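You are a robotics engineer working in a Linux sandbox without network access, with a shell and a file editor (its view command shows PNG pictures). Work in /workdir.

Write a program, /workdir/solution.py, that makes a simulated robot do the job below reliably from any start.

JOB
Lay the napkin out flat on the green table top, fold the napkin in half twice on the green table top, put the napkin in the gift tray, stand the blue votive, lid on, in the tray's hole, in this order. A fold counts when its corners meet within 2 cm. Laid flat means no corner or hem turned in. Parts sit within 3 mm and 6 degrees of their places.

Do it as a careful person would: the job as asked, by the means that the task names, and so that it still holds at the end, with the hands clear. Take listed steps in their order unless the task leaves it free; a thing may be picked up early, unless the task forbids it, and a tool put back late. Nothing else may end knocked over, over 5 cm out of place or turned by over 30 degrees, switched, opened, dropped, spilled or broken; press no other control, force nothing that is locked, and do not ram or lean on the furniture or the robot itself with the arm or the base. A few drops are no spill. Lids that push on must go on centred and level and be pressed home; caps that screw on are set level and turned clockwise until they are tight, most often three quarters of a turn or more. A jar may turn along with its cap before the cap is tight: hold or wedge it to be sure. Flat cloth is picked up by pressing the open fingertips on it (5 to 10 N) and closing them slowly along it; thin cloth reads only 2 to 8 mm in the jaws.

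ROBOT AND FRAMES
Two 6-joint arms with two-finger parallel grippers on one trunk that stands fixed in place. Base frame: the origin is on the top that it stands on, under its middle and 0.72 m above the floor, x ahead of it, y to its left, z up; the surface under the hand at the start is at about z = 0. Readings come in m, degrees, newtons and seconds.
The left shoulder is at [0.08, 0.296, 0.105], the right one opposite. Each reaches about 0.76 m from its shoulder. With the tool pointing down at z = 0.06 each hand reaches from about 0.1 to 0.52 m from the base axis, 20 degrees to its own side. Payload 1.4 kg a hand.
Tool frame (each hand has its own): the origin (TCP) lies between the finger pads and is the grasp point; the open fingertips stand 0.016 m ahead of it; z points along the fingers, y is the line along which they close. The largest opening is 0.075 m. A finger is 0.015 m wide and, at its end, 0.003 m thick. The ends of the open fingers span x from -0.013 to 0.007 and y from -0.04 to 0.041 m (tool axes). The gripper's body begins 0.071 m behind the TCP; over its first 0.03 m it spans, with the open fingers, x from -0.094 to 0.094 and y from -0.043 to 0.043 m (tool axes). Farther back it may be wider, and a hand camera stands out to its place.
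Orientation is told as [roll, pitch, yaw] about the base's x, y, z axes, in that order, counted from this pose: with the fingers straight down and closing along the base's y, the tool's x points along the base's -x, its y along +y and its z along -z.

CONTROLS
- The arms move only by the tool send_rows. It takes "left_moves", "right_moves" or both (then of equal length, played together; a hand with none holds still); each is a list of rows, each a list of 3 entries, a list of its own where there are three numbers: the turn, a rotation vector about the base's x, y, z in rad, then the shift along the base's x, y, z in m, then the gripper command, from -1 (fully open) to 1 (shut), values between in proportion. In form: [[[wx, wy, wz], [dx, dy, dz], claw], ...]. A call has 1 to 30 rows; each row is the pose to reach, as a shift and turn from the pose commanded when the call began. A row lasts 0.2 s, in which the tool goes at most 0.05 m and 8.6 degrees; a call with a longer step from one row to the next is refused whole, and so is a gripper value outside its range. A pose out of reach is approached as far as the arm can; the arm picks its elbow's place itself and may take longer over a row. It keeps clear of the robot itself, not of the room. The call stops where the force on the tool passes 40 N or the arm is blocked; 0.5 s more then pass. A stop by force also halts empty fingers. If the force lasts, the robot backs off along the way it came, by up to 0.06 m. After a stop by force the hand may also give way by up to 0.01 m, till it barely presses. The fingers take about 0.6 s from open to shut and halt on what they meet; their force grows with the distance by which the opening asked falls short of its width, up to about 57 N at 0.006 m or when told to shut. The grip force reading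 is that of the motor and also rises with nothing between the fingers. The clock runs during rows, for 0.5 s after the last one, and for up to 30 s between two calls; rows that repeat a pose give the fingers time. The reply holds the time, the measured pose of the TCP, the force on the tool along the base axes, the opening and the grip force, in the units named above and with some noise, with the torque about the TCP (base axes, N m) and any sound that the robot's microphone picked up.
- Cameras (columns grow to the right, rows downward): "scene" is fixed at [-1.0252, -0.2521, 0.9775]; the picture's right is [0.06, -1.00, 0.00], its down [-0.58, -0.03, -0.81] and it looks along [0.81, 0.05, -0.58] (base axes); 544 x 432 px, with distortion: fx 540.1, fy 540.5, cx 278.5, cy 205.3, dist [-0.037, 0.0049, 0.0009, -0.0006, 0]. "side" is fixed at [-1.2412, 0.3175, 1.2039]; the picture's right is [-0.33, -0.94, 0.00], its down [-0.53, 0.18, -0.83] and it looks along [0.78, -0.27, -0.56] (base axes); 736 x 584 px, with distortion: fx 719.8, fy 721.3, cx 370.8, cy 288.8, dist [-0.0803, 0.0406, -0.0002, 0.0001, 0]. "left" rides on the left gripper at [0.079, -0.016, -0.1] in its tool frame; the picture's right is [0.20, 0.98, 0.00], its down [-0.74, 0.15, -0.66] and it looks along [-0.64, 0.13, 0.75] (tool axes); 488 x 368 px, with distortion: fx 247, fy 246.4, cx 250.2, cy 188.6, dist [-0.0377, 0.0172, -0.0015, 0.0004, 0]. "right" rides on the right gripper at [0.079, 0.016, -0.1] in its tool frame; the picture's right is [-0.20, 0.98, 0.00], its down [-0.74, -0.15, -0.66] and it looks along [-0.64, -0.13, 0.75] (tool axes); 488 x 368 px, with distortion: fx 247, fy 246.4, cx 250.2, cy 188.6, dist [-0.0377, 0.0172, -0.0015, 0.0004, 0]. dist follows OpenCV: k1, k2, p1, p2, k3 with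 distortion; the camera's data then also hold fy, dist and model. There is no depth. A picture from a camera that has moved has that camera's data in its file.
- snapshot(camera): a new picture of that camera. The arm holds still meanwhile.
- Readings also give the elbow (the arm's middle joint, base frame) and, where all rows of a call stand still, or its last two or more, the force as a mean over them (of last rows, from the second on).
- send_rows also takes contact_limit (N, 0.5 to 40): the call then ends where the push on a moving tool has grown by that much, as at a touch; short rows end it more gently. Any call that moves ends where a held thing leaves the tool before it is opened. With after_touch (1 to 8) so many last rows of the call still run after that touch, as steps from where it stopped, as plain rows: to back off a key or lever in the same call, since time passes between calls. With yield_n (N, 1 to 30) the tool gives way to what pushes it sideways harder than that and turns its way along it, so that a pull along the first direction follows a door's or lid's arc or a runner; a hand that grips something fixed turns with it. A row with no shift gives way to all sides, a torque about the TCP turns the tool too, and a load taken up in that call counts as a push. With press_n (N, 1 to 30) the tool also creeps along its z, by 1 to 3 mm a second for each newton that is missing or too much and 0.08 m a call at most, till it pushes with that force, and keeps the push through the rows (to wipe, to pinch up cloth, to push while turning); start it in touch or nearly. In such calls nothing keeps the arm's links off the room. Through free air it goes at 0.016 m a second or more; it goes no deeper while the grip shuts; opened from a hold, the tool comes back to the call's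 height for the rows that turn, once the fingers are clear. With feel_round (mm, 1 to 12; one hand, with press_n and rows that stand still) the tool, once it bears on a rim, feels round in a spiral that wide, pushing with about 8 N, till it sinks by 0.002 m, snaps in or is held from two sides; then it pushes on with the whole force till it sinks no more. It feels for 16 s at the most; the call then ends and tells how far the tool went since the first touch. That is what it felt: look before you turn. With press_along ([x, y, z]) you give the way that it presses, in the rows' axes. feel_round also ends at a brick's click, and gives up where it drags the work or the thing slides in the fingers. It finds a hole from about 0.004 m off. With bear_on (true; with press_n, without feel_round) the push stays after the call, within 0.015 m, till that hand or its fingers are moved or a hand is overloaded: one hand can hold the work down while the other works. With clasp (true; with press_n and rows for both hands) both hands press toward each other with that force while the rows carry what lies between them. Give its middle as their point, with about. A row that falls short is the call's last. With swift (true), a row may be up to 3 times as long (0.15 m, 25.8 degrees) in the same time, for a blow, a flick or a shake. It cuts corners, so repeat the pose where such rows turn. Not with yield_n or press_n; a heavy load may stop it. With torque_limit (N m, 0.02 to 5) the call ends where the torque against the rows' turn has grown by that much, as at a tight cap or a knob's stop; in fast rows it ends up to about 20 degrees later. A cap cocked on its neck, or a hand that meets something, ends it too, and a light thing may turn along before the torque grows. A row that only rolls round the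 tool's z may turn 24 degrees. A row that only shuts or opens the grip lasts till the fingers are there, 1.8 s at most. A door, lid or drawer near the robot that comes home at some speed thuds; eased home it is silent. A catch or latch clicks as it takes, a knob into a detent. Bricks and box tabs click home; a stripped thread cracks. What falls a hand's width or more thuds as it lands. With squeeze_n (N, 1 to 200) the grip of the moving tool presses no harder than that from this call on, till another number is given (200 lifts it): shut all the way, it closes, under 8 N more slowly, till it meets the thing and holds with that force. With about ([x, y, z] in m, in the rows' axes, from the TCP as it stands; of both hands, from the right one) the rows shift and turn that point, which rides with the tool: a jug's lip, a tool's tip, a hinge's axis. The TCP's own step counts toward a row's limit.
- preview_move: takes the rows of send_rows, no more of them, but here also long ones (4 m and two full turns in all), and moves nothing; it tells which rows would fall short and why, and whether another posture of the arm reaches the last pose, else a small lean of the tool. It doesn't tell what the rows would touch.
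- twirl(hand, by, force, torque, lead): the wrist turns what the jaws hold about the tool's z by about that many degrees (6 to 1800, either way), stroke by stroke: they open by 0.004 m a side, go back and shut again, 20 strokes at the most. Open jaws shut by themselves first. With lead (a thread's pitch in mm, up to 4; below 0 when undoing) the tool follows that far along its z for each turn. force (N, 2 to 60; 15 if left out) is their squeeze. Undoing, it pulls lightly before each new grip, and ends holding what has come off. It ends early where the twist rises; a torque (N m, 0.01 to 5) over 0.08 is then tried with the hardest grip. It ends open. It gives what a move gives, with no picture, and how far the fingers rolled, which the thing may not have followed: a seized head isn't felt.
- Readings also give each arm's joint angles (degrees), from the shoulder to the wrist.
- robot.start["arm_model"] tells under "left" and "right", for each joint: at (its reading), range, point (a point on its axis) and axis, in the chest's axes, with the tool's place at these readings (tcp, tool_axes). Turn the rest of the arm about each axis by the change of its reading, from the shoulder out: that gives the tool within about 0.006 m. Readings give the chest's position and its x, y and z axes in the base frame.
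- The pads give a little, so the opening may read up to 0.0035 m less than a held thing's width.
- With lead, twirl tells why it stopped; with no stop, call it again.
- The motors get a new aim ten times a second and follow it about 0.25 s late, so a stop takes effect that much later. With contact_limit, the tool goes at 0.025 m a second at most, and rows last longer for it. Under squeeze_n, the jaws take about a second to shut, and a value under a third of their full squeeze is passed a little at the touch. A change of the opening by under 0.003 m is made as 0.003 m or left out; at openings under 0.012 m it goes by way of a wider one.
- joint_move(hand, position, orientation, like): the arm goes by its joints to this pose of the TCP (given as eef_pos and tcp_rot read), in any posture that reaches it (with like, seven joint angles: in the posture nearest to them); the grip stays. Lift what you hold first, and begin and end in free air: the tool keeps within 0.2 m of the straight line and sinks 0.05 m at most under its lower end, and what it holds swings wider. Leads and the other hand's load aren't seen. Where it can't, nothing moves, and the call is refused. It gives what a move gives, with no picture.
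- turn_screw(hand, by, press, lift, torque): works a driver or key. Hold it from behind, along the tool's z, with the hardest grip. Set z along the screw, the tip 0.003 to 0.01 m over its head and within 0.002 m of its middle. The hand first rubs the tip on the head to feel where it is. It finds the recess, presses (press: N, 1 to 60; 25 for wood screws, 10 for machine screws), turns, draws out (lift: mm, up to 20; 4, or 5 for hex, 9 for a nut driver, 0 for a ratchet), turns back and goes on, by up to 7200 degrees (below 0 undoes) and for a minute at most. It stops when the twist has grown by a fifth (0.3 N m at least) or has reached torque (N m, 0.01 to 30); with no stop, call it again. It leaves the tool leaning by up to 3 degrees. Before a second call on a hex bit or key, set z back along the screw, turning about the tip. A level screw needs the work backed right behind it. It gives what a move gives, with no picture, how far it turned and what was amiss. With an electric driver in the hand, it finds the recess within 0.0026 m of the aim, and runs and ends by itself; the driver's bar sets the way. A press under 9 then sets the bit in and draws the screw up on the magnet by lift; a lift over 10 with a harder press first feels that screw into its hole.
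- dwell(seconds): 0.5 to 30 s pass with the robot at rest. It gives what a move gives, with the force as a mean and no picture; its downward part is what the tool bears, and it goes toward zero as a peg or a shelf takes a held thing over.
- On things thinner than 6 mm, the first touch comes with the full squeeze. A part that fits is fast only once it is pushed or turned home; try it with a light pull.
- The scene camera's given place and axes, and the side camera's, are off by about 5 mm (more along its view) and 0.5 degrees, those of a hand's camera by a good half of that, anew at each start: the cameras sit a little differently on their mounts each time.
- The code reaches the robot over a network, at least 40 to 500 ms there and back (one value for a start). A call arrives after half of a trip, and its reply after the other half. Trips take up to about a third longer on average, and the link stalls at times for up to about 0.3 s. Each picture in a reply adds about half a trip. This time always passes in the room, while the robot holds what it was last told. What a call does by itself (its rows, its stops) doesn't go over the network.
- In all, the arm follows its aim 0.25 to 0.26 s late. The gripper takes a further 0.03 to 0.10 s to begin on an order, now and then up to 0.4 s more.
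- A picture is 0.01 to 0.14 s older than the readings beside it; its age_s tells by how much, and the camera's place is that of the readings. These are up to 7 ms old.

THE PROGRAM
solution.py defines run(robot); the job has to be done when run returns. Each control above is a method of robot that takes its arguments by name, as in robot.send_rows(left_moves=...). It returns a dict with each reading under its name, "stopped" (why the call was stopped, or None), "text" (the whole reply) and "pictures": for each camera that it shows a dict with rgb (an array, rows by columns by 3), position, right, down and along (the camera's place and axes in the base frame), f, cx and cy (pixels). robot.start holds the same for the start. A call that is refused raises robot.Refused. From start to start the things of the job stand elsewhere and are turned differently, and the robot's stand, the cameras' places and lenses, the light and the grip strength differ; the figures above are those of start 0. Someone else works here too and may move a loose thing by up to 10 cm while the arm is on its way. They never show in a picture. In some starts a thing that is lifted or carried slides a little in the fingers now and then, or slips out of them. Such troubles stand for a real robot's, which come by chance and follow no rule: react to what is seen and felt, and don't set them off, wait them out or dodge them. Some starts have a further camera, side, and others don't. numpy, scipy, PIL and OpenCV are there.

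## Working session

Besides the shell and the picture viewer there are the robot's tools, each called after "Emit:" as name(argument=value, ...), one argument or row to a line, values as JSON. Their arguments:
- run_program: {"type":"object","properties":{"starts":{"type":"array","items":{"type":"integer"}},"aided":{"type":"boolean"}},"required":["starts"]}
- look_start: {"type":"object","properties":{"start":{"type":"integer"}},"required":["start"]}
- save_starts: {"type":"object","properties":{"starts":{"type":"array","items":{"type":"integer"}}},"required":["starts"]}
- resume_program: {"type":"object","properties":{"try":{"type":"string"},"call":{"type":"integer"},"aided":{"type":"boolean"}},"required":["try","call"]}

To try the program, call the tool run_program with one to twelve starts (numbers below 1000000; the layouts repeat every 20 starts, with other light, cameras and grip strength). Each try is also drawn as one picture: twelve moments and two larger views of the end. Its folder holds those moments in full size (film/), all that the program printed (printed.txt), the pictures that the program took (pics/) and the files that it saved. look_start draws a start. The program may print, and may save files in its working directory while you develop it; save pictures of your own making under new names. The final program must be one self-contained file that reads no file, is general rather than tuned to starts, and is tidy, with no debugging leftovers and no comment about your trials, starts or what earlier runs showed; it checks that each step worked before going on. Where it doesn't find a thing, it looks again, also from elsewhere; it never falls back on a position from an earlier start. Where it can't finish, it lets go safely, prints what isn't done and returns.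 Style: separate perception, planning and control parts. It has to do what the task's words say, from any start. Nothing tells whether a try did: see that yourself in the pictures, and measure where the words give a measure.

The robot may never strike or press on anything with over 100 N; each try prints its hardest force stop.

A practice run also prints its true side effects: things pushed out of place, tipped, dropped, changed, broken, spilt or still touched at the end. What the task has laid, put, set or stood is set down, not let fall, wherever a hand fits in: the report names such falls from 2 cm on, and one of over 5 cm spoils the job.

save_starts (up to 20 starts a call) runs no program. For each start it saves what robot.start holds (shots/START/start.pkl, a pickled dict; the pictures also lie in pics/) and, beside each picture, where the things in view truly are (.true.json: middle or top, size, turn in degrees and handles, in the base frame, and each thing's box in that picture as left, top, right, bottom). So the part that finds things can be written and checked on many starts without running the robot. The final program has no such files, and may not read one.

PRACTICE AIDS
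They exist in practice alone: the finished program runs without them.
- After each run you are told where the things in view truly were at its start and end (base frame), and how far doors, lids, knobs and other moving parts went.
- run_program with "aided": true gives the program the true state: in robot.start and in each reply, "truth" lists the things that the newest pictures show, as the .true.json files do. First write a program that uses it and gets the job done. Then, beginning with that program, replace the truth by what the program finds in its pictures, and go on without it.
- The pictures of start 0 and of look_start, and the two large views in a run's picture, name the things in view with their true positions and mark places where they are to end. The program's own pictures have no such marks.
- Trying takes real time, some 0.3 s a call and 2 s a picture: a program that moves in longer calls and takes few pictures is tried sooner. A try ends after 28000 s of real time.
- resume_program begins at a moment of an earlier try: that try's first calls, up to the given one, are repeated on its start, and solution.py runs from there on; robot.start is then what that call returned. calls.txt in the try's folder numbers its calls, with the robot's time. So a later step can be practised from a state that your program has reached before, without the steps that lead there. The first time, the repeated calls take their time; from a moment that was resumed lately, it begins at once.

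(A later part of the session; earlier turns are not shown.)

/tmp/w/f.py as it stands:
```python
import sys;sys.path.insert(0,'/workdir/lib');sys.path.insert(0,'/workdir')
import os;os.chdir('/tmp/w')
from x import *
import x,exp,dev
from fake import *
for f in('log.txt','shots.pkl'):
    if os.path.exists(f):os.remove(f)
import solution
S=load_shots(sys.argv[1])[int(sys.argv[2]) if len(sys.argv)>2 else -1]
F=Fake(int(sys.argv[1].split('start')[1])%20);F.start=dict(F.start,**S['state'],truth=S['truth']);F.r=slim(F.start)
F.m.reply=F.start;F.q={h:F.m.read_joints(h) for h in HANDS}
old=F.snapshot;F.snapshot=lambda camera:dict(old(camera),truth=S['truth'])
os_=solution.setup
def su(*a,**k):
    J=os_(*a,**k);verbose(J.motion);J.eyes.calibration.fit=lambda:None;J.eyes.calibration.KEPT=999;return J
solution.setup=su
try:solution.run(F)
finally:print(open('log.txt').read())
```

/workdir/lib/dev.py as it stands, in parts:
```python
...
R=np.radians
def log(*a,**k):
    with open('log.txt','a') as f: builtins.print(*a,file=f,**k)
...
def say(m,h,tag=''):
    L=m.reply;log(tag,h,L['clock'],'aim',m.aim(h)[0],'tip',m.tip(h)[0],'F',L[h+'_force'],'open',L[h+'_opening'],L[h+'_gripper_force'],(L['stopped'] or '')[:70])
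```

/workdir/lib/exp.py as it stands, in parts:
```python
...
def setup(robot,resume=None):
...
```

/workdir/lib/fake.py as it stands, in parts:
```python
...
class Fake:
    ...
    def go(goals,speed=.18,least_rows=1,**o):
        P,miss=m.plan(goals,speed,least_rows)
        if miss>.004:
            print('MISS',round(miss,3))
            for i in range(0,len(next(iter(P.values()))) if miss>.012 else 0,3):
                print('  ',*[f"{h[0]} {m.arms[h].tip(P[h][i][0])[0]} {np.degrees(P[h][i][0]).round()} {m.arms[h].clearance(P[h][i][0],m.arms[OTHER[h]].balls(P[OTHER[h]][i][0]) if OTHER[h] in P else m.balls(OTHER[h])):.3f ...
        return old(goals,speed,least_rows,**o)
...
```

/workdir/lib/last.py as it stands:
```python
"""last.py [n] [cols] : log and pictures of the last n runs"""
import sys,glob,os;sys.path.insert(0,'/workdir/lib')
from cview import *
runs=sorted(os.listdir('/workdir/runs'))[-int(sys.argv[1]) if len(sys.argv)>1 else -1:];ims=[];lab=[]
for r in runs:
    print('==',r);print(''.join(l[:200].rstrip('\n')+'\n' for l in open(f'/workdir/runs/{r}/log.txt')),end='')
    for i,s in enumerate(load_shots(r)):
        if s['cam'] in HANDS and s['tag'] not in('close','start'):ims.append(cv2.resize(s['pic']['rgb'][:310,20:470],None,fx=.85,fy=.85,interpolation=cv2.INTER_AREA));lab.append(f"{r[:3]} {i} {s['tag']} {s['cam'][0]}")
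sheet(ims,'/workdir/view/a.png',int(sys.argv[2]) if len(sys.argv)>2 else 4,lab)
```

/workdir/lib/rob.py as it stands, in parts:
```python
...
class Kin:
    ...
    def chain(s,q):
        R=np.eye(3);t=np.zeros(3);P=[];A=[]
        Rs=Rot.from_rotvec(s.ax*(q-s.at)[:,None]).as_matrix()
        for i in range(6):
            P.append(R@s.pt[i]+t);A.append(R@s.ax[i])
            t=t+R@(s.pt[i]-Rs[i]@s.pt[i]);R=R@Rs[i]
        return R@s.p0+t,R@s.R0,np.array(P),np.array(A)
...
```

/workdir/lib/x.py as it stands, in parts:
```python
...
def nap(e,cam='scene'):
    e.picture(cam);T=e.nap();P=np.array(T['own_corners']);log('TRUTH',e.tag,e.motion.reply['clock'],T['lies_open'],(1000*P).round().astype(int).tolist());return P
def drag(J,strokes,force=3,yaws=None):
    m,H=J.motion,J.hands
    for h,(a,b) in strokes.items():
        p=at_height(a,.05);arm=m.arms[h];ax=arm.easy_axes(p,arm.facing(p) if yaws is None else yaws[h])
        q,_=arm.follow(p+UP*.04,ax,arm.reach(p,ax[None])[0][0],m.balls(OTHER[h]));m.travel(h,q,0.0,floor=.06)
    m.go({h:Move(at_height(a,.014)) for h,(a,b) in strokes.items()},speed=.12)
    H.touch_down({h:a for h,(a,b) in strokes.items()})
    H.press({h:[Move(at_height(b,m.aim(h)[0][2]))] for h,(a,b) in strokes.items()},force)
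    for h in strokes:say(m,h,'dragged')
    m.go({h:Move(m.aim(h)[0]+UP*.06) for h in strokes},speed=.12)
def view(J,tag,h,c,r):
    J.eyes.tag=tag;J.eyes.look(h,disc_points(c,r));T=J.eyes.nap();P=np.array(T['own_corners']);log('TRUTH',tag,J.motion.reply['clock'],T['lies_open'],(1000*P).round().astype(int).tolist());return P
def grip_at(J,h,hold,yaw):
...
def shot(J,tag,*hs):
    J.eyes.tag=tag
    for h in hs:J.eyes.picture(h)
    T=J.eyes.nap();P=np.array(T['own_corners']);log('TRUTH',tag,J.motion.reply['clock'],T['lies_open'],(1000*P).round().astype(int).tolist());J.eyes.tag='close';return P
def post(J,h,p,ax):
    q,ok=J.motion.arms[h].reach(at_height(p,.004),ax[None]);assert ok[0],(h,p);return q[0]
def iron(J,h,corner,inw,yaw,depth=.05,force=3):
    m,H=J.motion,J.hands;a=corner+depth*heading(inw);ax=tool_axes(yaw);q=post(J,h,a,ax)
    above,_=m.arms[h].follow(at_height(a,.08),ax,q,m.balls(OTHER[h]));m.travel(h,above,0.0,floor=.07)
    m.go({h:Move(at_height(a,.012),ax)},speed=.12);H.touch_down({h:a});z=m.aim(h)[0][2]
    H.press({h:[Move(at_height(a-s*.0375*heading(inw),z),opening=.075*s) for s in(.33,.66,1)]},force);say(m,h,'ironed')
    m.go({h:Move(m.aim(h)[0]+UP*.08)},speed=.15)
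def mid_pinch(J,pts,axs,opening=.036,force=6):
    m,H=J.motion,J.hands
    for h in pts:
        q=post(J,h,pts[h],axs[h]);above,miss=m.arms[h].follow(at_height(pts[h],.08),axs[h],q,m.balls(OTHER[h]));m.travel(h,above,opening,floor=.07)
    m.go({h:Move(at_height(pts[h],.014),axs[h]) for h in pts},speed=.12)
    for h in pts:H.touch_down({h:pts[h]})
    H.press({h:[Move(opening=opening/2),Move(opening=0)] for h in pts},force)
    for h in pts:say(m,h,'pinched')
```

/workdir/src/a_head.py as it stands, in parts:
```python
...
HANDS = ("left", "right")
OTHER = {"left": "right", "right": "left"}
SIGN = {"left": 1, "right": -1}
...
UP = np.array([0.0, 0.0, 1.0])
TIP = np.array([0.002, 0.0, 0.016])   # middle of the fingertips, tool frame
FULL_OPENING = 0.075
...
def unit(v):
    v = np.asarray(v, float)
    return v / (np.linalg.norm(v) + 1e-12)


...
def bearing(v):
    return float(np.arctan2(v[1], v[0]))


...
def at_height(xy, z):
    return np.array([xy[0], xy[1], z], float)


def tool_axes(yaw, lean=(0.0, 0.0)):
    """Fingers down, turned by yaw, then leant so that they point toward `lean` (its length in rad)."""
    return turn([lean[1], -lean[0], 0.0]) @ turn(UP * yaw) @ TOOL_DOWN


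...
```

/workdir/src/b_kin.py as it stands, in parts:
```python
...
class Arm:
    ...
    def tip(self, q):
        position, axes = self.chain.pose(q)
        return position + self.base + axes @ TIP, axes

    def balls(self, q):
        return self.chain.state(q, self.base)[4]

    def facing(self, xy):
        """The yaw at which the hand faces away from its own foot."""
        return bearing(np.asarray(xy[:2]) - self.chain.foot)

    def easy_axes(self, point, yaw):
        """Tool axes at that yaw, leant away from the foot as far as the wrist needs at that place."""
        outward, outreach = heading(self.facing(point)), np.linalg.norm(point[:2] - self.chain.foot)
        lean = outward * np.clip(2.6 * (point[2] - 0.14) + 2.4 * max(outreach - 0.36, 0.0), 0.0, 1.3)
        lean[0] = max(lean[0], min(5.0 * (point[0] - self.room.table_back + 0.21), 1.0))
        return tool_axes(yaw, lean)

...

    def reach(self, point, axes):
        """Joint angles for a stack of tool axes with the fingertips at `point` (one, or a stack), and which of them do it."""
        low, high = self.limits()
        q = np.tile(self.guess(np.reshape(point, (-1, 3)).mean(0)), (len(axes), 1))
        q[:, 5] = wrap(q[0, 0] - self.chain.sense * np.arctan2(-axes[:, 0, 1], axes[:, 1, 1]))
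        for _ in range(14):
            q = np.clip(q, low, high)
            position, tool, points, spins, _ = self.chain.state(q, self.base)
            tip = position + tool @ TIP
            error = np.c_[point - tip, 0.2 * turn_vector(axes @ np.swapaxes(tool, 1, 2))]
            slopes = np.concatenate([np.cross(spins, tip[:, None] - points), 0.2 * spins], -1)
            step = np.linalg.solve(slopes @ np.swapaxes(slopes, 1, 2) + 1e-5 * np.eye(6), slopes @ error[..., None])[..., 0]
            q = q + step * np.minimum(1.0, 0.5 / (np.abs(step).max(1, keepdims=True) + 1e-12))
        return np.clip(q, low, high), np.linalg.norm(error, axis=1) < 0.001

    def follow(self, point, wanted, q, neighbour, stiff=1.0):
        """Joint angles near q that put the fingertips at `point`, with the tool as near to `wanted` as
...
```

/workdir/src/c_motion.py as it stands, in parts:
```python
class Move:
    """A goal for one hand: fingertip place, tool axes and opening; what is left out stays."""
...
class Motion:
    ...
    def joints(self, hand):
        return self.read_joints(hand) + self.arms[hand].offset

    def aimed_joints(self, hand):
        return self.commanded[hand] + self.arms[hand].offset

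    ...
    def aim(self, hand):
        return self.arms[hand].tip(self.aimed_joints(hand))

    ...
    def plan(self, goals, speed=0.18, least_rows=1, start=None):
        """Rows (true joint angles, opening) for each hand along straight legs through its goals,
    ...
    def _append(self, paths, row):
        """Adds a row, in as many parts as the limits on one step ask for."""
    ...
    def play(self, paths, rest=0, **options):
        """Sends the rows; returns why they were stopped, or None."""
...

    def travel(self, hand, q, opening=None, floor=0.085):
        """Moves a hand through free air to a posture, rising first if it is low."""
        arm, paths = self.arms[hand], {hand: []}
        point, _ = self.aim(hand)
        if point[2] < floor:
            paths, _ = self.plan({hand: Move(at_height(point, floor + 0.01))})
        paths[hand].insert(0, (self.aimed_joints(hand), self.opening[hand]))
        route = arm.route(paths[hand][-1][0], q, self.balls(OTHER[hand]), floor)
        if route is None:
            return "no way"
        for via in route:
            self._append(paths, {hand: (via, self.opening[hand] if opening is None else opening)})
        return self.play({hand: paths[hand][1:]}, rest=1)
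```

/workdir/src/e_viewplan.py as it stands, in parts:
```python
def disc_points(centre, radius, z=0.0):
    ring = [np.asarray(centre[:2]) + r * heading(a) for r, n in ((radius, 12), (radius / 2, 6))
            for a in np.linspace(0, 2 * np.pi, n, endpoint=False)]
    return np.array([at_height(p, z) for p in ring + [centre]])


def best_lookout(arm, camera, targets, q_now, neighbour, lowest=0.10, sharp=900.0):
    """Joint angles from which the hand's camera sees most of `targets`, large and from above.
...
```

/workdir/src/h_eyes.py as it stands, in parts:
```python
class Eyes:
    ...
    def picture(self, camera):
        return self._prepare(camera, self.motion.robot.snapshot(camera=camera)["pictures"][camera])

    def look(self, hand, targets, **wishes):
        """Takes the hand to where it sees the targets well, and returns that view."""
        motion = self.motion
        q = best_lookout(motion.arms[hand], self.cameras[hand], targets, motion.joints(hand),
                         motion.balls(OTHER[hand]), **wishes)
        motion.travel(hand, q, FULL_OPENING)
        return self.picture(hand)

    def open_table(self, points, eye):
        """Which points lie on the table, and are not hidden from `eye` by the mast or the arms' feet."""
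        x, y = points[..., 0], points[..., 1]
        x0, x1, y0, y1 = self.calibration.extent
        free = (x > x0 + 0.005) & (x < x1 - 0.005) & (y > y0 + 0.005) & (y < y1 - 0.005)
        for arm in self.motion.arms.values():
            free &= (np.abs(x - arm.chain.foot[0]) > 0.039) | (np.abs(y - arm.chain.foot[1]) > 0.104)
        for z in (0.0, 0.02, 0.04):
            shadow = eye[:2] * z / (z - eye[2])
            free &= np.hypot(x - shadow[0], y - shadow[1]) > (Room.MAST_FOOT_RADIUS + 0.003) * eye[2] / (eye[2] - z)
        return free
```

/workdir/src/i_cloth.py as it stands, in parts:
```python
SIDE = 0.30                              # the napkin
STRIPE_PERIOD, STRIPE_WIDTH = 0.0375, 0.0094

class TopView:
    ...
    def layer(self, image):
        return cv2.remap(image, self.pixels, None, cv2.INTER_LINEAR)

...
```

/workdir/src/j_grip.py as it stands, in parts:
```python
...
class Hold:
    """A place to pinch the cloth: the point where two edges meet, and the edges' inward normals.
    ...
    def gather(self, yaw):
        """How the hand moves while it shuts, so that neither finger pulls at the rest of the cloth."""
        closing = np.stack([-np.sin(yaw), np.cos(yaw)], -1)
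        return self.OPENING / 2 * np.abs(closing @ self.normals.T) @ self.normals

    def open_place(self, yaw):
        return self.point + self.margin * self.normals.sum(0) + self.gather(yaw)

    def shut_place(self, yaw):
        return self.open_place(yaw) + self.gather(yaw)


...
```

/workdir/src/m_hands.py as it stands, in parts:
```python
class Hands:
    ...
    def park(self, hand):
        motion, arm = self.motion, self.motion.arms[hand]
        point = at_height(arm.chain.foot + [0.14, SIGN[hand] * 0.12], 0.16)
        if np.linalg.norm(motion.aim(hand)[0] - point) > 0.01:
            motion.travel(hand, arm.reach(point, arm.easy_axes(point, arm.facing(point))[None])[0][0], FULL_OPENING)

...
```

```bash
cd /workdir && sed -i 's/^SIDE = 0.30  /SIDE = 0.312 /; s/STRIPE_PERIOD, STRIPE_WIDTH = 0.0375, 0.0094/STRIPE_PERIOD, STRIPE_WIDTH = 0.039, 0.0097/' src/i_cloth.py && head -2 src/i_cloth.py
tail -2 runs/018_start4/calls.txt
cat > solution.py <<'E'
import sys; sys.path.insert(0,'/workdir/lib')
from x import *
def run(robot):
    J=setup(robot,'013_start4');m,e,H=J.motion,J.eyes,J.hands;e.tag='close'
    H.park(Rr)
    drag(J,{L:(np.array([.18,.13]),np.array([.162,.13]))},force=2)
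    P=shot(J,'drag',L)[:,:2]
    H.park(L)
    c=np.array([.228,(P[1,1]+P[0,1])/2])
    mid_pinch(J,{Rr:c},{Rr:tool_axes(0)},opening=.06)
    mv=lambda y,z,ax=None:Move([.228,y,z],m.arms[Rr].easy_axes(np.array([.228,y,z]),0) if ax is None else ax)
    m.go({Rr:[mv(c[1],.12),mv(c[1],.175)]},speed=.12);shot(J,'top',Rr)
    e.tag='side';q=best_lookout(m.arms[L],e.cameras[L],disc_points([.228,0],.08,.08),m.joints(L),m.balls(Rr));m.travel(L,q);shot(J,'side',L)
    m.go({Rr:[mv(-.01,.15),mv(-.16,.03,tool_axes(0,[0,.5])),mv(-.185,.016,tool_axes(0,[0,.6]))]},speed=.15);shot(J,'end',Rr)
    m.go({Rr:Move(m.aim(Rr)[0]-[0,.012,0],opening=.03)},least_rows=4)
    m.go({Rr:Move(m.aim(Rr)[0]+[0,-.03,.06])})
    H.park(L);view(J,'a',Rr,[.228,-.12],.11)
E
python /tmp/w/f.py 018_start4 | cut -c1-220 | tail -12
```

```text
SIDE = 0.312                             # the napkin
STRIPE_PERIOD, STRIPE_WIDTH = 0.039, 0.0097
115 276.2 s send_rows
116 276.7 s snapshot
   touch {'left': 0.8}
dragged left 289.3 aim [0.162 0.13  0.001] tip [0.162 0.13  0.001] F [-0.4, 0.2, -0.8] open 0.0015 0.1 
TRUTH drag 290.6 0.51 [[296, -152, 3], [294, 156, 1], [319, 150, 1], [296, -164, 8]]
   touch {'right': 0.8}
pinched right 304.5 aim [0.228 0.002 0.001] tip [0.228 0.002 0.001] F [0.2, -0.5, -0.6] open 0.0015 0.0 
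TRUTH top 306.8 0.51 [[296, -152, 3], [294, 156, 1], [319, 150, 1], [296, -164, 8]]
TRUTH side 309.5 0.51 [[296, -152, 3], [294, 156, 1], [319, 150, 1], [296, -164, 8]]
TRUTH end 312.0 0.51 [[296, -152, 3], [294, 156, 1], [319, 150, 1], [296, -164, 8]]
TRUTH a 322.0 0.51 [[296, -152, 3], [294, 156, 1], [319, 150, 1], [296, -164, 8]]
```

Emit:
resume_program(
  try="018_start4",
  call=116,
  aided=true,
)

```text
start 4: the program ran to its end; ended at 348 s after 25 calls; force stops 0; side effects: none; picture: runs/019_start4/film.png
truly, at the start (base frame, m): napkin middle [0.128, -0.039, 0.018], its own corners [[0.075, 0.053, 0.001], [0.171, 0.023, 0.004], [0.099, -0.104, 0.029], [0.119, 0.004, 0.044]], 22% lying open; green table top top [0.199, -0.32, 0.0], turned 90.0 degrees; gift tray top [0.21, -0.707, 0.005], turned 90.0 degrees; votive candle middle [0.012, -0.444, 0.027], turned 179.0 degrees; votive lid middle [0.015, -0.761, 0.015], turned 158.0 degrees; gift tray middle [0.21, -0.67, 0.014], turned -90.0 degrees; door lever middle [0.472, 0.561, 0.301], turned to -0.0 degrees (shut 0.0, open 40.0)
truly, at the end (base frame, m): napkin middle [0.232, -0.134, 0.008], its own corners [[0.319, -0.079, 0.009], [0.288, -0.058, 0.007], [0.316, -0.069, 0.005], [0.323, -0.08, 0.001]], 25% lying open; green table top top [0.199, -0.32, 0.0], turned 90.0 degrees; gift tray top [0.21, -0.707, 0.005], turned 90.0 degrees; votive candle middle [0.012, -0.444, 0.027], turned 179.0 degrees; votive lid middle [0.015, -0.761, 0.015], turned 158.0 degrees; door lever middle [0.472, 0.561, 0.301], turned to -0.0 degrees (shut 0.0, open 40.0)
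truly, parts that move: door lever turns from 0 (shut) to 40 (open) degrees: -0 at the start, -0 to -0 on the way, -0 at the end
```

```bash
cd /workdir && python lib/last.py 1 3
```

```text
== 019_start4
   touch {'left': 3.0}
dragged left 291.6 aim [0.165 0.13  0.003] tip [0.165 0.13  0.003] F [1.7, 0.1, 4.6] open 0.0 40.1 
TRUTH drag 293.2 0.5 [[298, -149, 5], [281, 160, 1], [307, 154, 1], [298, -160, 10]]
   touch {'right': 4.1}
pinched right 315.4 aim [0.224 0.006 0.003] tip [0.224 0.006 0.003] F [3.5, 2.0, 10.3] open 0.0022 54.0 
TRUTH top 318.1 0.09 [[321, -11, 49], [288, 19, 40], [310, 4, 58], [319, -19, 48]]
TRUTH side 327.6 0.08 [[321, -14, 50], [288, 17, 40], [309, -1, 59], [318, -22, 49]]
TRUTH end 331.3 0.24 [[319, -80, 9], [288, -59, 7], [317, -70, 5], [323, -80, 1]]
TRUTH a 346.6 0.25 [[319, -79, 9], [288, -58, 7], [316, -69, 5], [323, -80, 1]]
```

View /workdir/view/a.png

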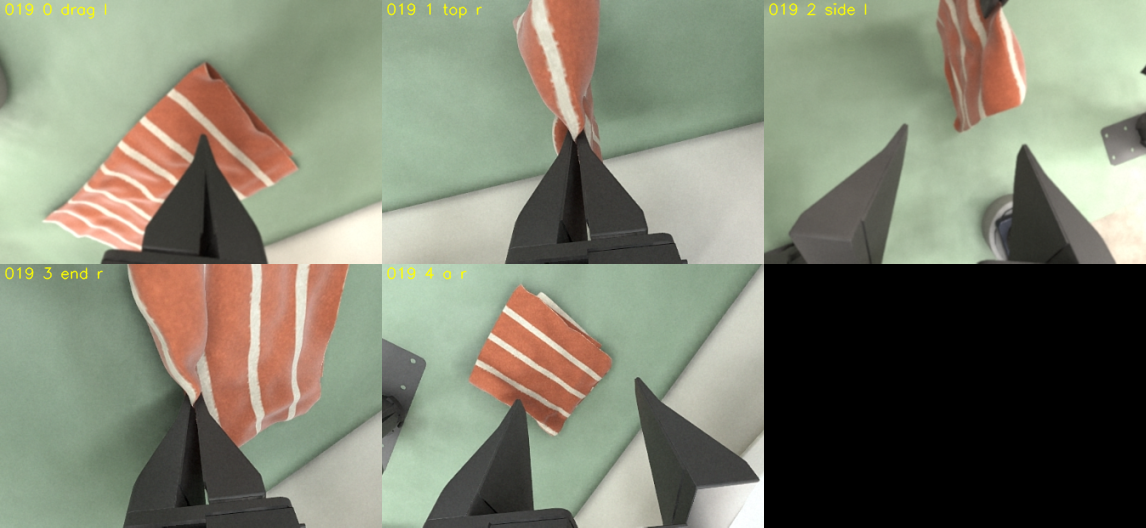

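```bash
cd /workdir
python - <<'E'
import re
p='/workdir/src/c_motion.py';s=open(p).read()
i=s.index('    def travel(')
s=s[:i]+'''    def travel(self, postures, opening=None, floor=0.085):
        """Moves hands through free air to postures, rising first if they are low; both at once where that is safe."""
        low = {h: Move(at_height(self.aim(h)[0], floor + 0.01)) for h in postures if self.aim(h)[0][2] < floor}
        rises = self.plan(low, speed=0.22)[0] if low else {}
        latest = {h: rises[h][-1][0] if h in rises else self.aimed_joints(h) for h in HANDS}
        for order in (list(postures), list(postures)[::-1]):
            paths = self._in_turn(order, dict(latest), postures, opening, floor)
            if paths:
                break
        else:
            return "no way"
        if len(paths) == 2:
            (first, lead), (second, follow) = paths.items()
            for delay in range(0, len(lead) + 2, 2):
                paths = self._padded({first: lead, second: follow[:1] * delay + follow})
                q, others = (np.array([row[0] for row in paths[h]]) for h in (first, second))
                if self.arms[first].room_beside(q, self.arms[second].balls(others))[1:-1].min(initial=1.0) > 0.012:
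                    break
        count = len(next(iter(rises.values()), []))
        return self.play({h: rises.get(h, path[:1] * count) + path[1:] for h, path in paths.items()}, rest=1)

    def _in_turn(self, order, latest, postures, opening, floor):
        """The rows by which the hands reach their postures one after the other; None if there is no way."""
        paths = {h: [(latest[h], self.opening[h])] for h in order}
        for hand in order:
            neighbour = self.arms[OTHER[hand]].balls(latest[OTHER[hand]])
            route = self.arms[hand].route(latest[hand], postures[hand], neighbour, floor)
            if route is None:
                return None
            for via in route:
                self._append(paths, {hand: (via, self.opening[hand] if opening is None else opening)})
            latest[hand] = postures[hand]
        return paths

    @staticmethod
    def _padded(paths):
        count = max(len(path) for path in paths.values())
        return {h: path + path[-1:] * (count - len(path)) for h, path in paths.items()}
'''
open(p,'w').write(s)
p='/workdir/src/b_kin.py';s=open(p).read()
s=s.replace('''    def reach(self, point, axes):''','''    def room_beside(self, q, neighbour):
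        """The room between this arm's links and the other arm's balls."""
        apart = np.linalg.norm(self.balls(q)[..., None, :] - neighbour[..., None, :, :], axis=-1)
        return (apart - self.chain.ball_radius[:, None] - self.chain.ball_radius).min((-1, -2))

    def reach(self, point, axes):''')
open(p,'w').write(s)
p='/workdir/src/a_head.py';s=open(p).read()
s=s.replace("TIP = np.array([0.002, 0.0, 0.016])   # middle of the fingertips, tool frame","TIP = np.array([-0.002, 0.0, 0.016])   # middle of the fingertips, tool frame\nFINGER_WIDTH = 0.015")
s+='''

def tip_over(xy, z, axes):
    """Where the middle of the fingertips is when their lowest part is above `xy` at height z."""
    return at_height(xy, z) + axes[:, 0] * np.clip(axes[2, 0] / 0.2, -1, 1) * FINGER_WIDTH / 2
'''
open(p,'w').write(s)
p='/workdir/src/h_eyes.py';s=open(p).read()
i=s.index('    def look(');j=s.index('    def open_table')
s=s[:i]+'''    def look(self, targets, **wishes):
        """Takes each hand to where it sees its targets well, and returns their views."""
        motion = self.motion
        postures = {h: motion.aimed_joints(h) for h in HANDS}
        for hand, points in targets.items():
            neighbour = motion.arms[OTHER[hand]].balls(postures[OTHER[hand]])
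            postures[hand] = best_lookout(motion.arms[hand], self.cameras[hand], points, motion.joints(hand), neighbour, **wishes)
        motion.travel({h: postures[h] for h in targets}, FULL_OPENING)
        return [self.picture(h) for h in targets]

'''+s[j:]
open(p,'w').write(s)
p='/workdir/src/m_hands.py';s=open(p).read()
s=s.replace("motion.travel(hand, arm.reach(point, arm.easy_axes(point, arm.facing(point))[None])[0][0], FULL_OPENING)","motion.travel({hand: arm.reach(point, arm.easy_axes(point, arm.facing(point))[None])[0][0]}, FULL_OPENING)")
open(p,'w').write(s)
p='/workdir/lib/x.py';s=open(p).read()
s=s.replace("m.travel(h,q,0.0,floor=.06)","m.travel({h:q},0.0,floor=.06)").replace("m.travel(h,above,0.0,floor=.07)","m.travel({h:above},0.0,floor=.07)").replace("m.travel(h,above,opening,floor=.07)","m.travel({h:above},opening,floor=.07)").replace("J.eyes.look(h,disc_points(c,r))","J.eyes.look({h:disc_points(c,r)})")
s+='''
def both_views(J,tag,c=(.215,0),r=.16):
    J.eyes.tag=tag;J.eyes.look({h:np.array([[c[0]+a*r,c[1]+SIGN[h]*b*r,0] for a,b in[(-1,0),(-1,.5),(-1,1),(-.5,1),(0,1),(.5,1),(1,1),(1,.5),(1,0),(0,.3)]]) for h in HANDS})
    T=J.eyes.nap();P=np.array(T['own_corners']);log('TRUTH',tag,J.motion.reply['clock'],T['lies_open'],(1000*P).round().astype(int).tolist(),(1000*np.linalg.norm(P-np.roll(P,1,0),axis=1)).round());J.eyes.tag='close';return P
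def press(J,moves,force,settle=5):
    m=J.motion;paths,_=m.plan(moves,least_rows=3)
    return m.play({h:[(m.aimed_joints(h),m.opening[h])]*settle+p for h,p in paths.items()},rest=1,press_n=force,press_along=[0,0,-1])
def pinch2(J,starts,ends,axs,opening=.036,force=6):
    m=J.motion;qs={}
    for h in starts:
        qs[h],_=m.arms[h].follow(at_height(starts[h],.07),axs[h],post(J,h,starts[h],axs[h]),None)
    m.travel(qs,opening,floor=.06)
    m.go({h:[Move(tip_over(starts[h],.02,axs[h]),axs[h]),Move(tip_over(starts[h],.006,axs[h]))] for h in starts},speed=.12,least_rows=2)
    for h in starts:say(m,h,'down')
    press(J,{h:[Move(m.aim(h)[0]+at_height(ends[h]-starts[h],0)*s,opening=opening*(1-s)) for s in(.5,1)] for h in starts},force)
    for h in starts:say(m,h,'pinched')
'''
open(p,'w').write(s)
E
cat > solution.py <<'E'
import sys; sys.path.insert(0,'/workdir/lib')
from x import *
def run(robot):
    J=setup(robot,'013_start4');m,e,H=J.motion,J.eyes,J.hands;e.tag='close'
    P=np.array(e.nap()['own_corners'])
    def thru(*st,**o):return m.go({h:[s[h] for s in st] for h in HANDS},**o)
    for variant in 'ABC':
        near={L:P[1,:2],Rr:P[0,:2]};d=unit(near[L]-near[Rr]);n=np.array([d[1],-d[0]]);yaw=bearing(n)
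        starts={h:near[h]+.009*n-SIGN[h]*d*(.008+.018) for h in HANDS};ends={h:starts[h]-SIGN[h]*d*.018 for h in HANDS}
        pinch2(J,starts,ends,{h:tool_axes(yaw) for h in HANDS})
        gap=np.linalg.norm(ends[L]-ends[Rr])
        def at(x,z,g=None,vert=False):
            out={}
            for h in HANDS:
                p=np.array([x,SIGN[h]*(g or gap)/2,z]);out[h]=Move(p,tool_axes(0) if vert else m.arms[h].easy_axes(p,0))
            return out
        thru(at(.09,.05),at(.2,.22),at(.24,.325),speed=.22)
        r=thru(at(.24,.325,gap+.03),contact_limit=3);say(m,L,'stretch');say(m,Rr,str(r)[:20]);gap=m.tip(L)[0][1]-m.tip(Rr)[0][1]-.004;log('gap',gap)
        if variant=='A':
            thru(at(.38,.32),speed=.2,rest=3);shot(J,'hang',L)
            thru(at(.35,.29),at(.09,.03),at(.073,.016,vert=True),at(.071,.008,vert=True),speed=.2)
        elif variant=='B':
            thru(at(.378,.318),at(.34,.285),at(.09,.03),at(.073,.016,vert=True),at(.071,.008,vert=True),speed=.228)
        else:
            m.ROW_SHIFT,m.ROW_TURN=.14,R(24)
            thru(at(.378,.325),at(.378,.325),at(.2,.14),at(.09,.03),at(.073,.016,vert=True),at(.071,.008,vert=True),speed=.6,swift=True)
            m.ROW_SHIFT,m.ROW_TURN=.046,R(8.2)
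        shot(J,'laid',L)
        press(J,{h:[Move(m.aim(h)[0]+[0,SIGN[h]*.025*s,0],opening=.05*s) for s in(.4,.7,1)] for h in HANDS},3)
        P=both_views(J,variant)
E
python /tmp/w/f.py 014_start4 | cut -c1-220 | tail -32
```

```text
down left 236.7 aim [0.075 0.12  0.006] tip [0.075 0.12  0.006] F [-1.2, -1.5, 0.0] open 0.036 0.1 
down right 236.7 aim [ 0.079 -0.126  0.006] tip [ 0.079 -0.126  0.006] F [0.4, -0.1, 0.0] open 0.036 0.1 
pinched left 239.8 aim [0.075 0.102 0.006] tip [0.075 0.102 0.006] F [-1.2, -1.5, 0.0] open 0.0015 0.1 
pinched right 239.8 aim [ 0.079 -0.108  0.006] tip [ 0.079 -0.108  0.006] F [0.4, -0.1, 0.0] open 0.0015 0.1 
stretch left 243.6 aim [0.24  0.12  0.325] tip [0.24  0.12  0.325] F [-1.2, -1.5, 0.0] open 0.0015 0.1 touch
touch right 243.6 aim [ 0.24  -0.12   0.325] tip [ 0.24  -0.12   0.325] F [0.4, -0.1, 0.0] open 0.0015 0.1 touch
gap 0.2360494363665982
TRUTH hang 245.9 0.92 [[71, -152, 9], [65, 146, 1], [352, 150, 1], [367, -160, 4]]
TRUTH laid 249.6 0.92 [[71, -152, 9], [65, 146, 1], [352, 150, 1], [367, -160, 4]]
TRUTH A 257.2 0.92 [[71, -152, 9], [65, 146, 1], [352, 150, 1], [367, -160, 4]] [296. 298. 287. 310.]
down left 262.8 aim [0.075 0.12  0.006] tip [0.075 0.12  0.006] F [-1.2, -1.5, 0.0] open 0.036 0.1 
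down right 262.8 aim [ 0.079 -0.126  0.006] tip [ 0.079 -0.126  0.006] F [0.4, -0.1, 0.0] open 0.036 0.1 
pinched left 265.9 aim [0.075 0.102 0.006] tip [0.075 0.102 0.006] F [-1.2, -1.5, 0.0] open 0.0015 0.1 
pinched right 265.9 aim [ 0.079 -0.108  0.006] tip [ 0.079 -0.108  0.006] F [0.4, -0.1, 0.0] open 0.0015 0.1 
stretch left 269.7 aim [0.24  0.12  0.325] tip [0.24  0.12  0.325] F [-1.2, -1.5, 0.0] open 0.0015 0.1 touch
touch right 269.7 aim [ 0.24  -0.12   0.325] tip [ 0.24  -0.12   0.325] F [0.4, -0.1, 0.0] open 0.0015 0.1 touch
gap 0.23604943636659764
TRUTH laid 274.2 0.92 [[71, -152, 9], [65, 146, 1], [352, 150, 1], [367, -160, 4]]
TRUTH B 281.8 0.92 [[71, -152, 9], [65, 146, 1], [352, 150, 1], [367, -160, 4]] [296. 298. 287. 310.]
down left 287.4 aim [0.075 0.12  0.006] tip [0.075 0.12  0.006] F [-1.2, -1.5, 0.0] open 0.036 0.1 
down right 287.4 aim [ 0.079 -0.126  0.006] tip [ 0.079 -0.126  0.006] F [0.4, -0.1, 0.0] open 0.036 0.1 
pinched left 290.5 aim [0.075 0.102 0.006] tip [0.075 0.102 0.006] F [-1.2, -1.5, 0.0] open 0.0015 0.1 
pinched right 290.5 aim [ 0.079 -0.108  0.006] tip [ 0.079 -0.108  0.006] F [0.4, -0.1, 0.0] open 0.0015 0.1 
stretch left 294.3 aim [0.24  0.12  0.325] tip [0.24  0.12  0.325] F [-1.2, -1.5, 0.0] open 0.0015 0.1 touch
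touch right 294.3 aim [ 0.24  -0.12   0.325] tip [ 0.24  -0.12   0.325] F [0.4, -0.1, 0.0] open 0.0015 0.1 touch
gap 0.23604943636659811

Traceback (most recent call last):
  File "/tmp/w/f.py", line 17, in <module>
    try:solution.run(F)
        ~~~~~~~~~~~~^^^
  File "/workdir/solution.py", line 26, in run
    thru(at(.378,.325),at(.378,.325),at(.2,.14),at(.09,.03),at(.073,.016,vert=True),at(.071,.008,vert=True),speed=.6,swift=True)
    ~~~~^^^^^^^^^^^^^^^^^^^^^^^^^^^^^^^^^^^^^^^^^^^^^^^^^^^^^^^^^^^^^^^^^^^^^^^^^^^^^^^^^^^^^^^^^^^^^^^^^^^^^^^^^^^^^^^^^^^^^^^^
  File "/workdir/solution.py", line 6, in thru
    def thru(*st,**o):return m.go({h:[s[h] for s in st] for h in HANDS},**o)
                             ~~~~^^^^^^^^^^^^^^^^^^^^^^^^^^^^^^^^^^^^^^^^^^^
  File "/workdir/lib/fake.py", line 39, in go
    return old(goals,speed,least_rows,**o)
  File "/workdir/lib/exp.py", line 19, in g
    r=f(*a,**k);after(r,*a,**k);return r
  File "/workdir/src/c_motion.py", line 136, in go
    return "out of reach" if miss > 0.015 else self.play(paths, **options)
                                               ~~~~~~~~~^^^^^^^^^^^^^^^^^^
  File "/workdir/src/c_motion.py", line 116, in play
    self.reply = self.robot.send_rows(**rows, **options)
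                 ~~~~~~~~~~~~~~~~~~~~^^^^^^^^^^^^^^^^^^^
  File "/workdir/lib/exp.py", line 10, in g
    r=f(**o)
  File "/workdir/lib/fake.py", line 14, in send_rows
    p,r=p0+d,turn(w)@r0;assert np.linalg.norm(p-pp)<.05 and np.linalg.norm(turn_vector(r@pr.T))<R(8.6);pp,pr=p,r
                               ^^^^^^^^^^^^^^^^^^^^^^^^^^^^^^^^^^^^^^^^^^^^^^^^^^^^^^^^^^^^^^^^^^^^^^^
AssertionError
```

```bash
cd /workdir && sed -i "s/assert np.linalg.norm(p-pp)<.05 and np.linalg.norm(turn_vector(r@pr.T))<R(8.6)/k=3 if o.get('swift') else 1;assert np.linalg.norm(p-pp)<.05*k and np.linalg.norm(turn_vector(r@pr.T))<R(8.6)*k/" lib/fake.py && cat > solution.py <<'E'
import sys; sys.path.insert(0,'/workdir/lib')
from x import *
def run(robot):
    J=setup(robot,'013_start4');m,e,H=J.motion,J.eyes,J.hands;e.tag='close'
    P=np.array(e.nap()['own_corners'])
    def thru(*st,**o):return m.go({h:[s[h] for s in st] for h in HANDS},**o)
    for variant,ydeg in (('A',0),('B',-115),('C',-135)):
        near={L:P[1,:2],Rr:P[0,:2]};d=unit(near[L]-near[Rr]);yaw0=bearing([d[1],-d[0]]);Y={h:SIGN[h]*R(ydeg) for h in HANDS}
        holds={h:Hold(near[h],yaw0-SIGN[h]*np.pi/4,0,.009) for h in HANDS};goal={h:Hold([.06,SIGN[h]*.156],-SIGN[h]*np.pi/4,0,.009) for h in HANDS}
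        starts={h:holds[h].open_place(yaw0+Y[h]) for h in HANDS};ends={h:holds[h].shut_place(yaw0+Y[h]) for h in HANDS}
        pinch2(J,starts,ends,{h:tool_axes(yaw0+Y[h]) for h in HANDS})
        gap=np.linalg.norm(ends[L]-ends[Rr]);x1=goal[L].shut_place(Y[L])[0];z1=.312-(x1-.06)+.018
        def at(x,z,g=None,vert=False):
            out={}
            for h in HANDS:
                p=np.array([x,SIGN[h]*(g or gap)/2,z]);out[h]=Move(p,tool_axes(Y[h]) if vert else m.arms[h].easy_axes(p,Y[h]))
            return out
        thru(at(x1+.02,.05),at(.2,.22),at(.24,z1+.01),speed=.22)
        r=thru(at(.24,z1+.01,gap+.03),contact_limit=3);say(m,L,'stretch');say(m,Rr,str(r)[:20]);g0=gap;gap=m.tip(L)[0][1]-m.tip(Rr)[0][1]-.004;log('gap',g0,gap)
        tail=[at(x1+.019,.03),at(x1+.002,.016,vert=True),at(x1,.008,vert=True)]
        if variant=='A':
            thru(at(.38,z1),speed=.2,rest=3);shot(J,'hang',L)
            thru(at(.35,z1-.03),*tail,speed=.2)
        elif variant=='B':
            thru(at(.378,z1),at(.34,z1-.033),*tail,speed=.228)
        else:
            m.ROW_SHIFT,m.ROW_TURN=.14,R(24)
            thru(at(.378,z1),at(.378,z1),at(.22,.14),*tail,speed=.6,swift=True)
            m.ROW_SHIFT,m.ROW_TURN=.046,R(8.2)
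        shot(J,'laid',L)
        press(J,{h:[Move(m.aim(h)[0]-at_height(goal[h].gather(Y[h]),0)*s*50/36,opening=.05*s) for s in(.4,.7,1)] for h in HANDS},3)
        P=both_views(J,variant)
E
python /tmp/w/f.py 014_start4 | cut -c1-220 | grep -v "^down\|^stretch\|^touch"|tail -32
```

```text
pinched left 239.8 aim [0.075 0.101 0.006] tip [0.075 0.101 0.006] F [-1.2, -1.5, 0.0] open 0.0015 0.1 
pinched right 239.8 aim [ 0.079 -0.107  0.006] tip [ 0.079 -0.107  0.006] F [0.4, -0.1, 0.0] open 0.0015 0.1 
gap 0.2080603965641863 0.23404916191992525
TRUTH hang 245.9 0.92 [[71, -152, 9], [65, 146, 1], [352, 150, 1], [367, -160, 4]]
TRUTH laid 249.6 0.92 [[71, -152, 9], [65, 146, 1], [352, 150, 1], [367, -160, 4]]
TRUTH A 257.2 0.92 [[71, -152, 9], [65, 146, 1], [352, 150, 1], [367, -160, 4]] [296. 298. 287. 310.]
pinched left 270.0 aim [0.107 0.123 0.006] tip [0.107 0.123 0.006] F [-1.2, -1.5, 0.0] open 0.0015 0.1 
pinched right 270.0 aim [ 0.112 -0.127  0.006] tip [ 0.112 -0.127  0.006] F [0.4, -0.1, 0.0] open 0.0015 0.1 
gap 0.24963188171885595 0.27562364120107397
TRUTH laid 278.1 0.92 [[71, -152, 9], [65, 146, 1], [352, 150, 1], [367, -160, 4]]
TRUTH B 290.8 0.92 [[71, -152, 9], [65, 146, 1], [352, 150, 1], [367, -160, 4]] [296. 298. 287. 310.]
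pinched left 304.0 aim [0.1   0.112 0.006] tip [0.1   0.112 0.006] F [-1.2, -1.5, 0.0] open 0.0015 0.1 
pinched right 304.0 aim [ 0.105 -0.117  0.006] tip [ 0.105 -0.117  0.006] F [0.4, -0.1, 0.0] open 0.0015 0.1 
gap 0.2291487083187549 0.2551406701138557
TRUTH laid 310.5 0.92 [[71, -152, 9], [65, 146, 1], [352, 150, 1], [367, -160, 4]]
TRUTH C 316.9 0.92 [[71, -152, 9], [65, 146, 1], [352, 150, 1], [367, -160, 4]] [296. 298. 287. 310.]
```

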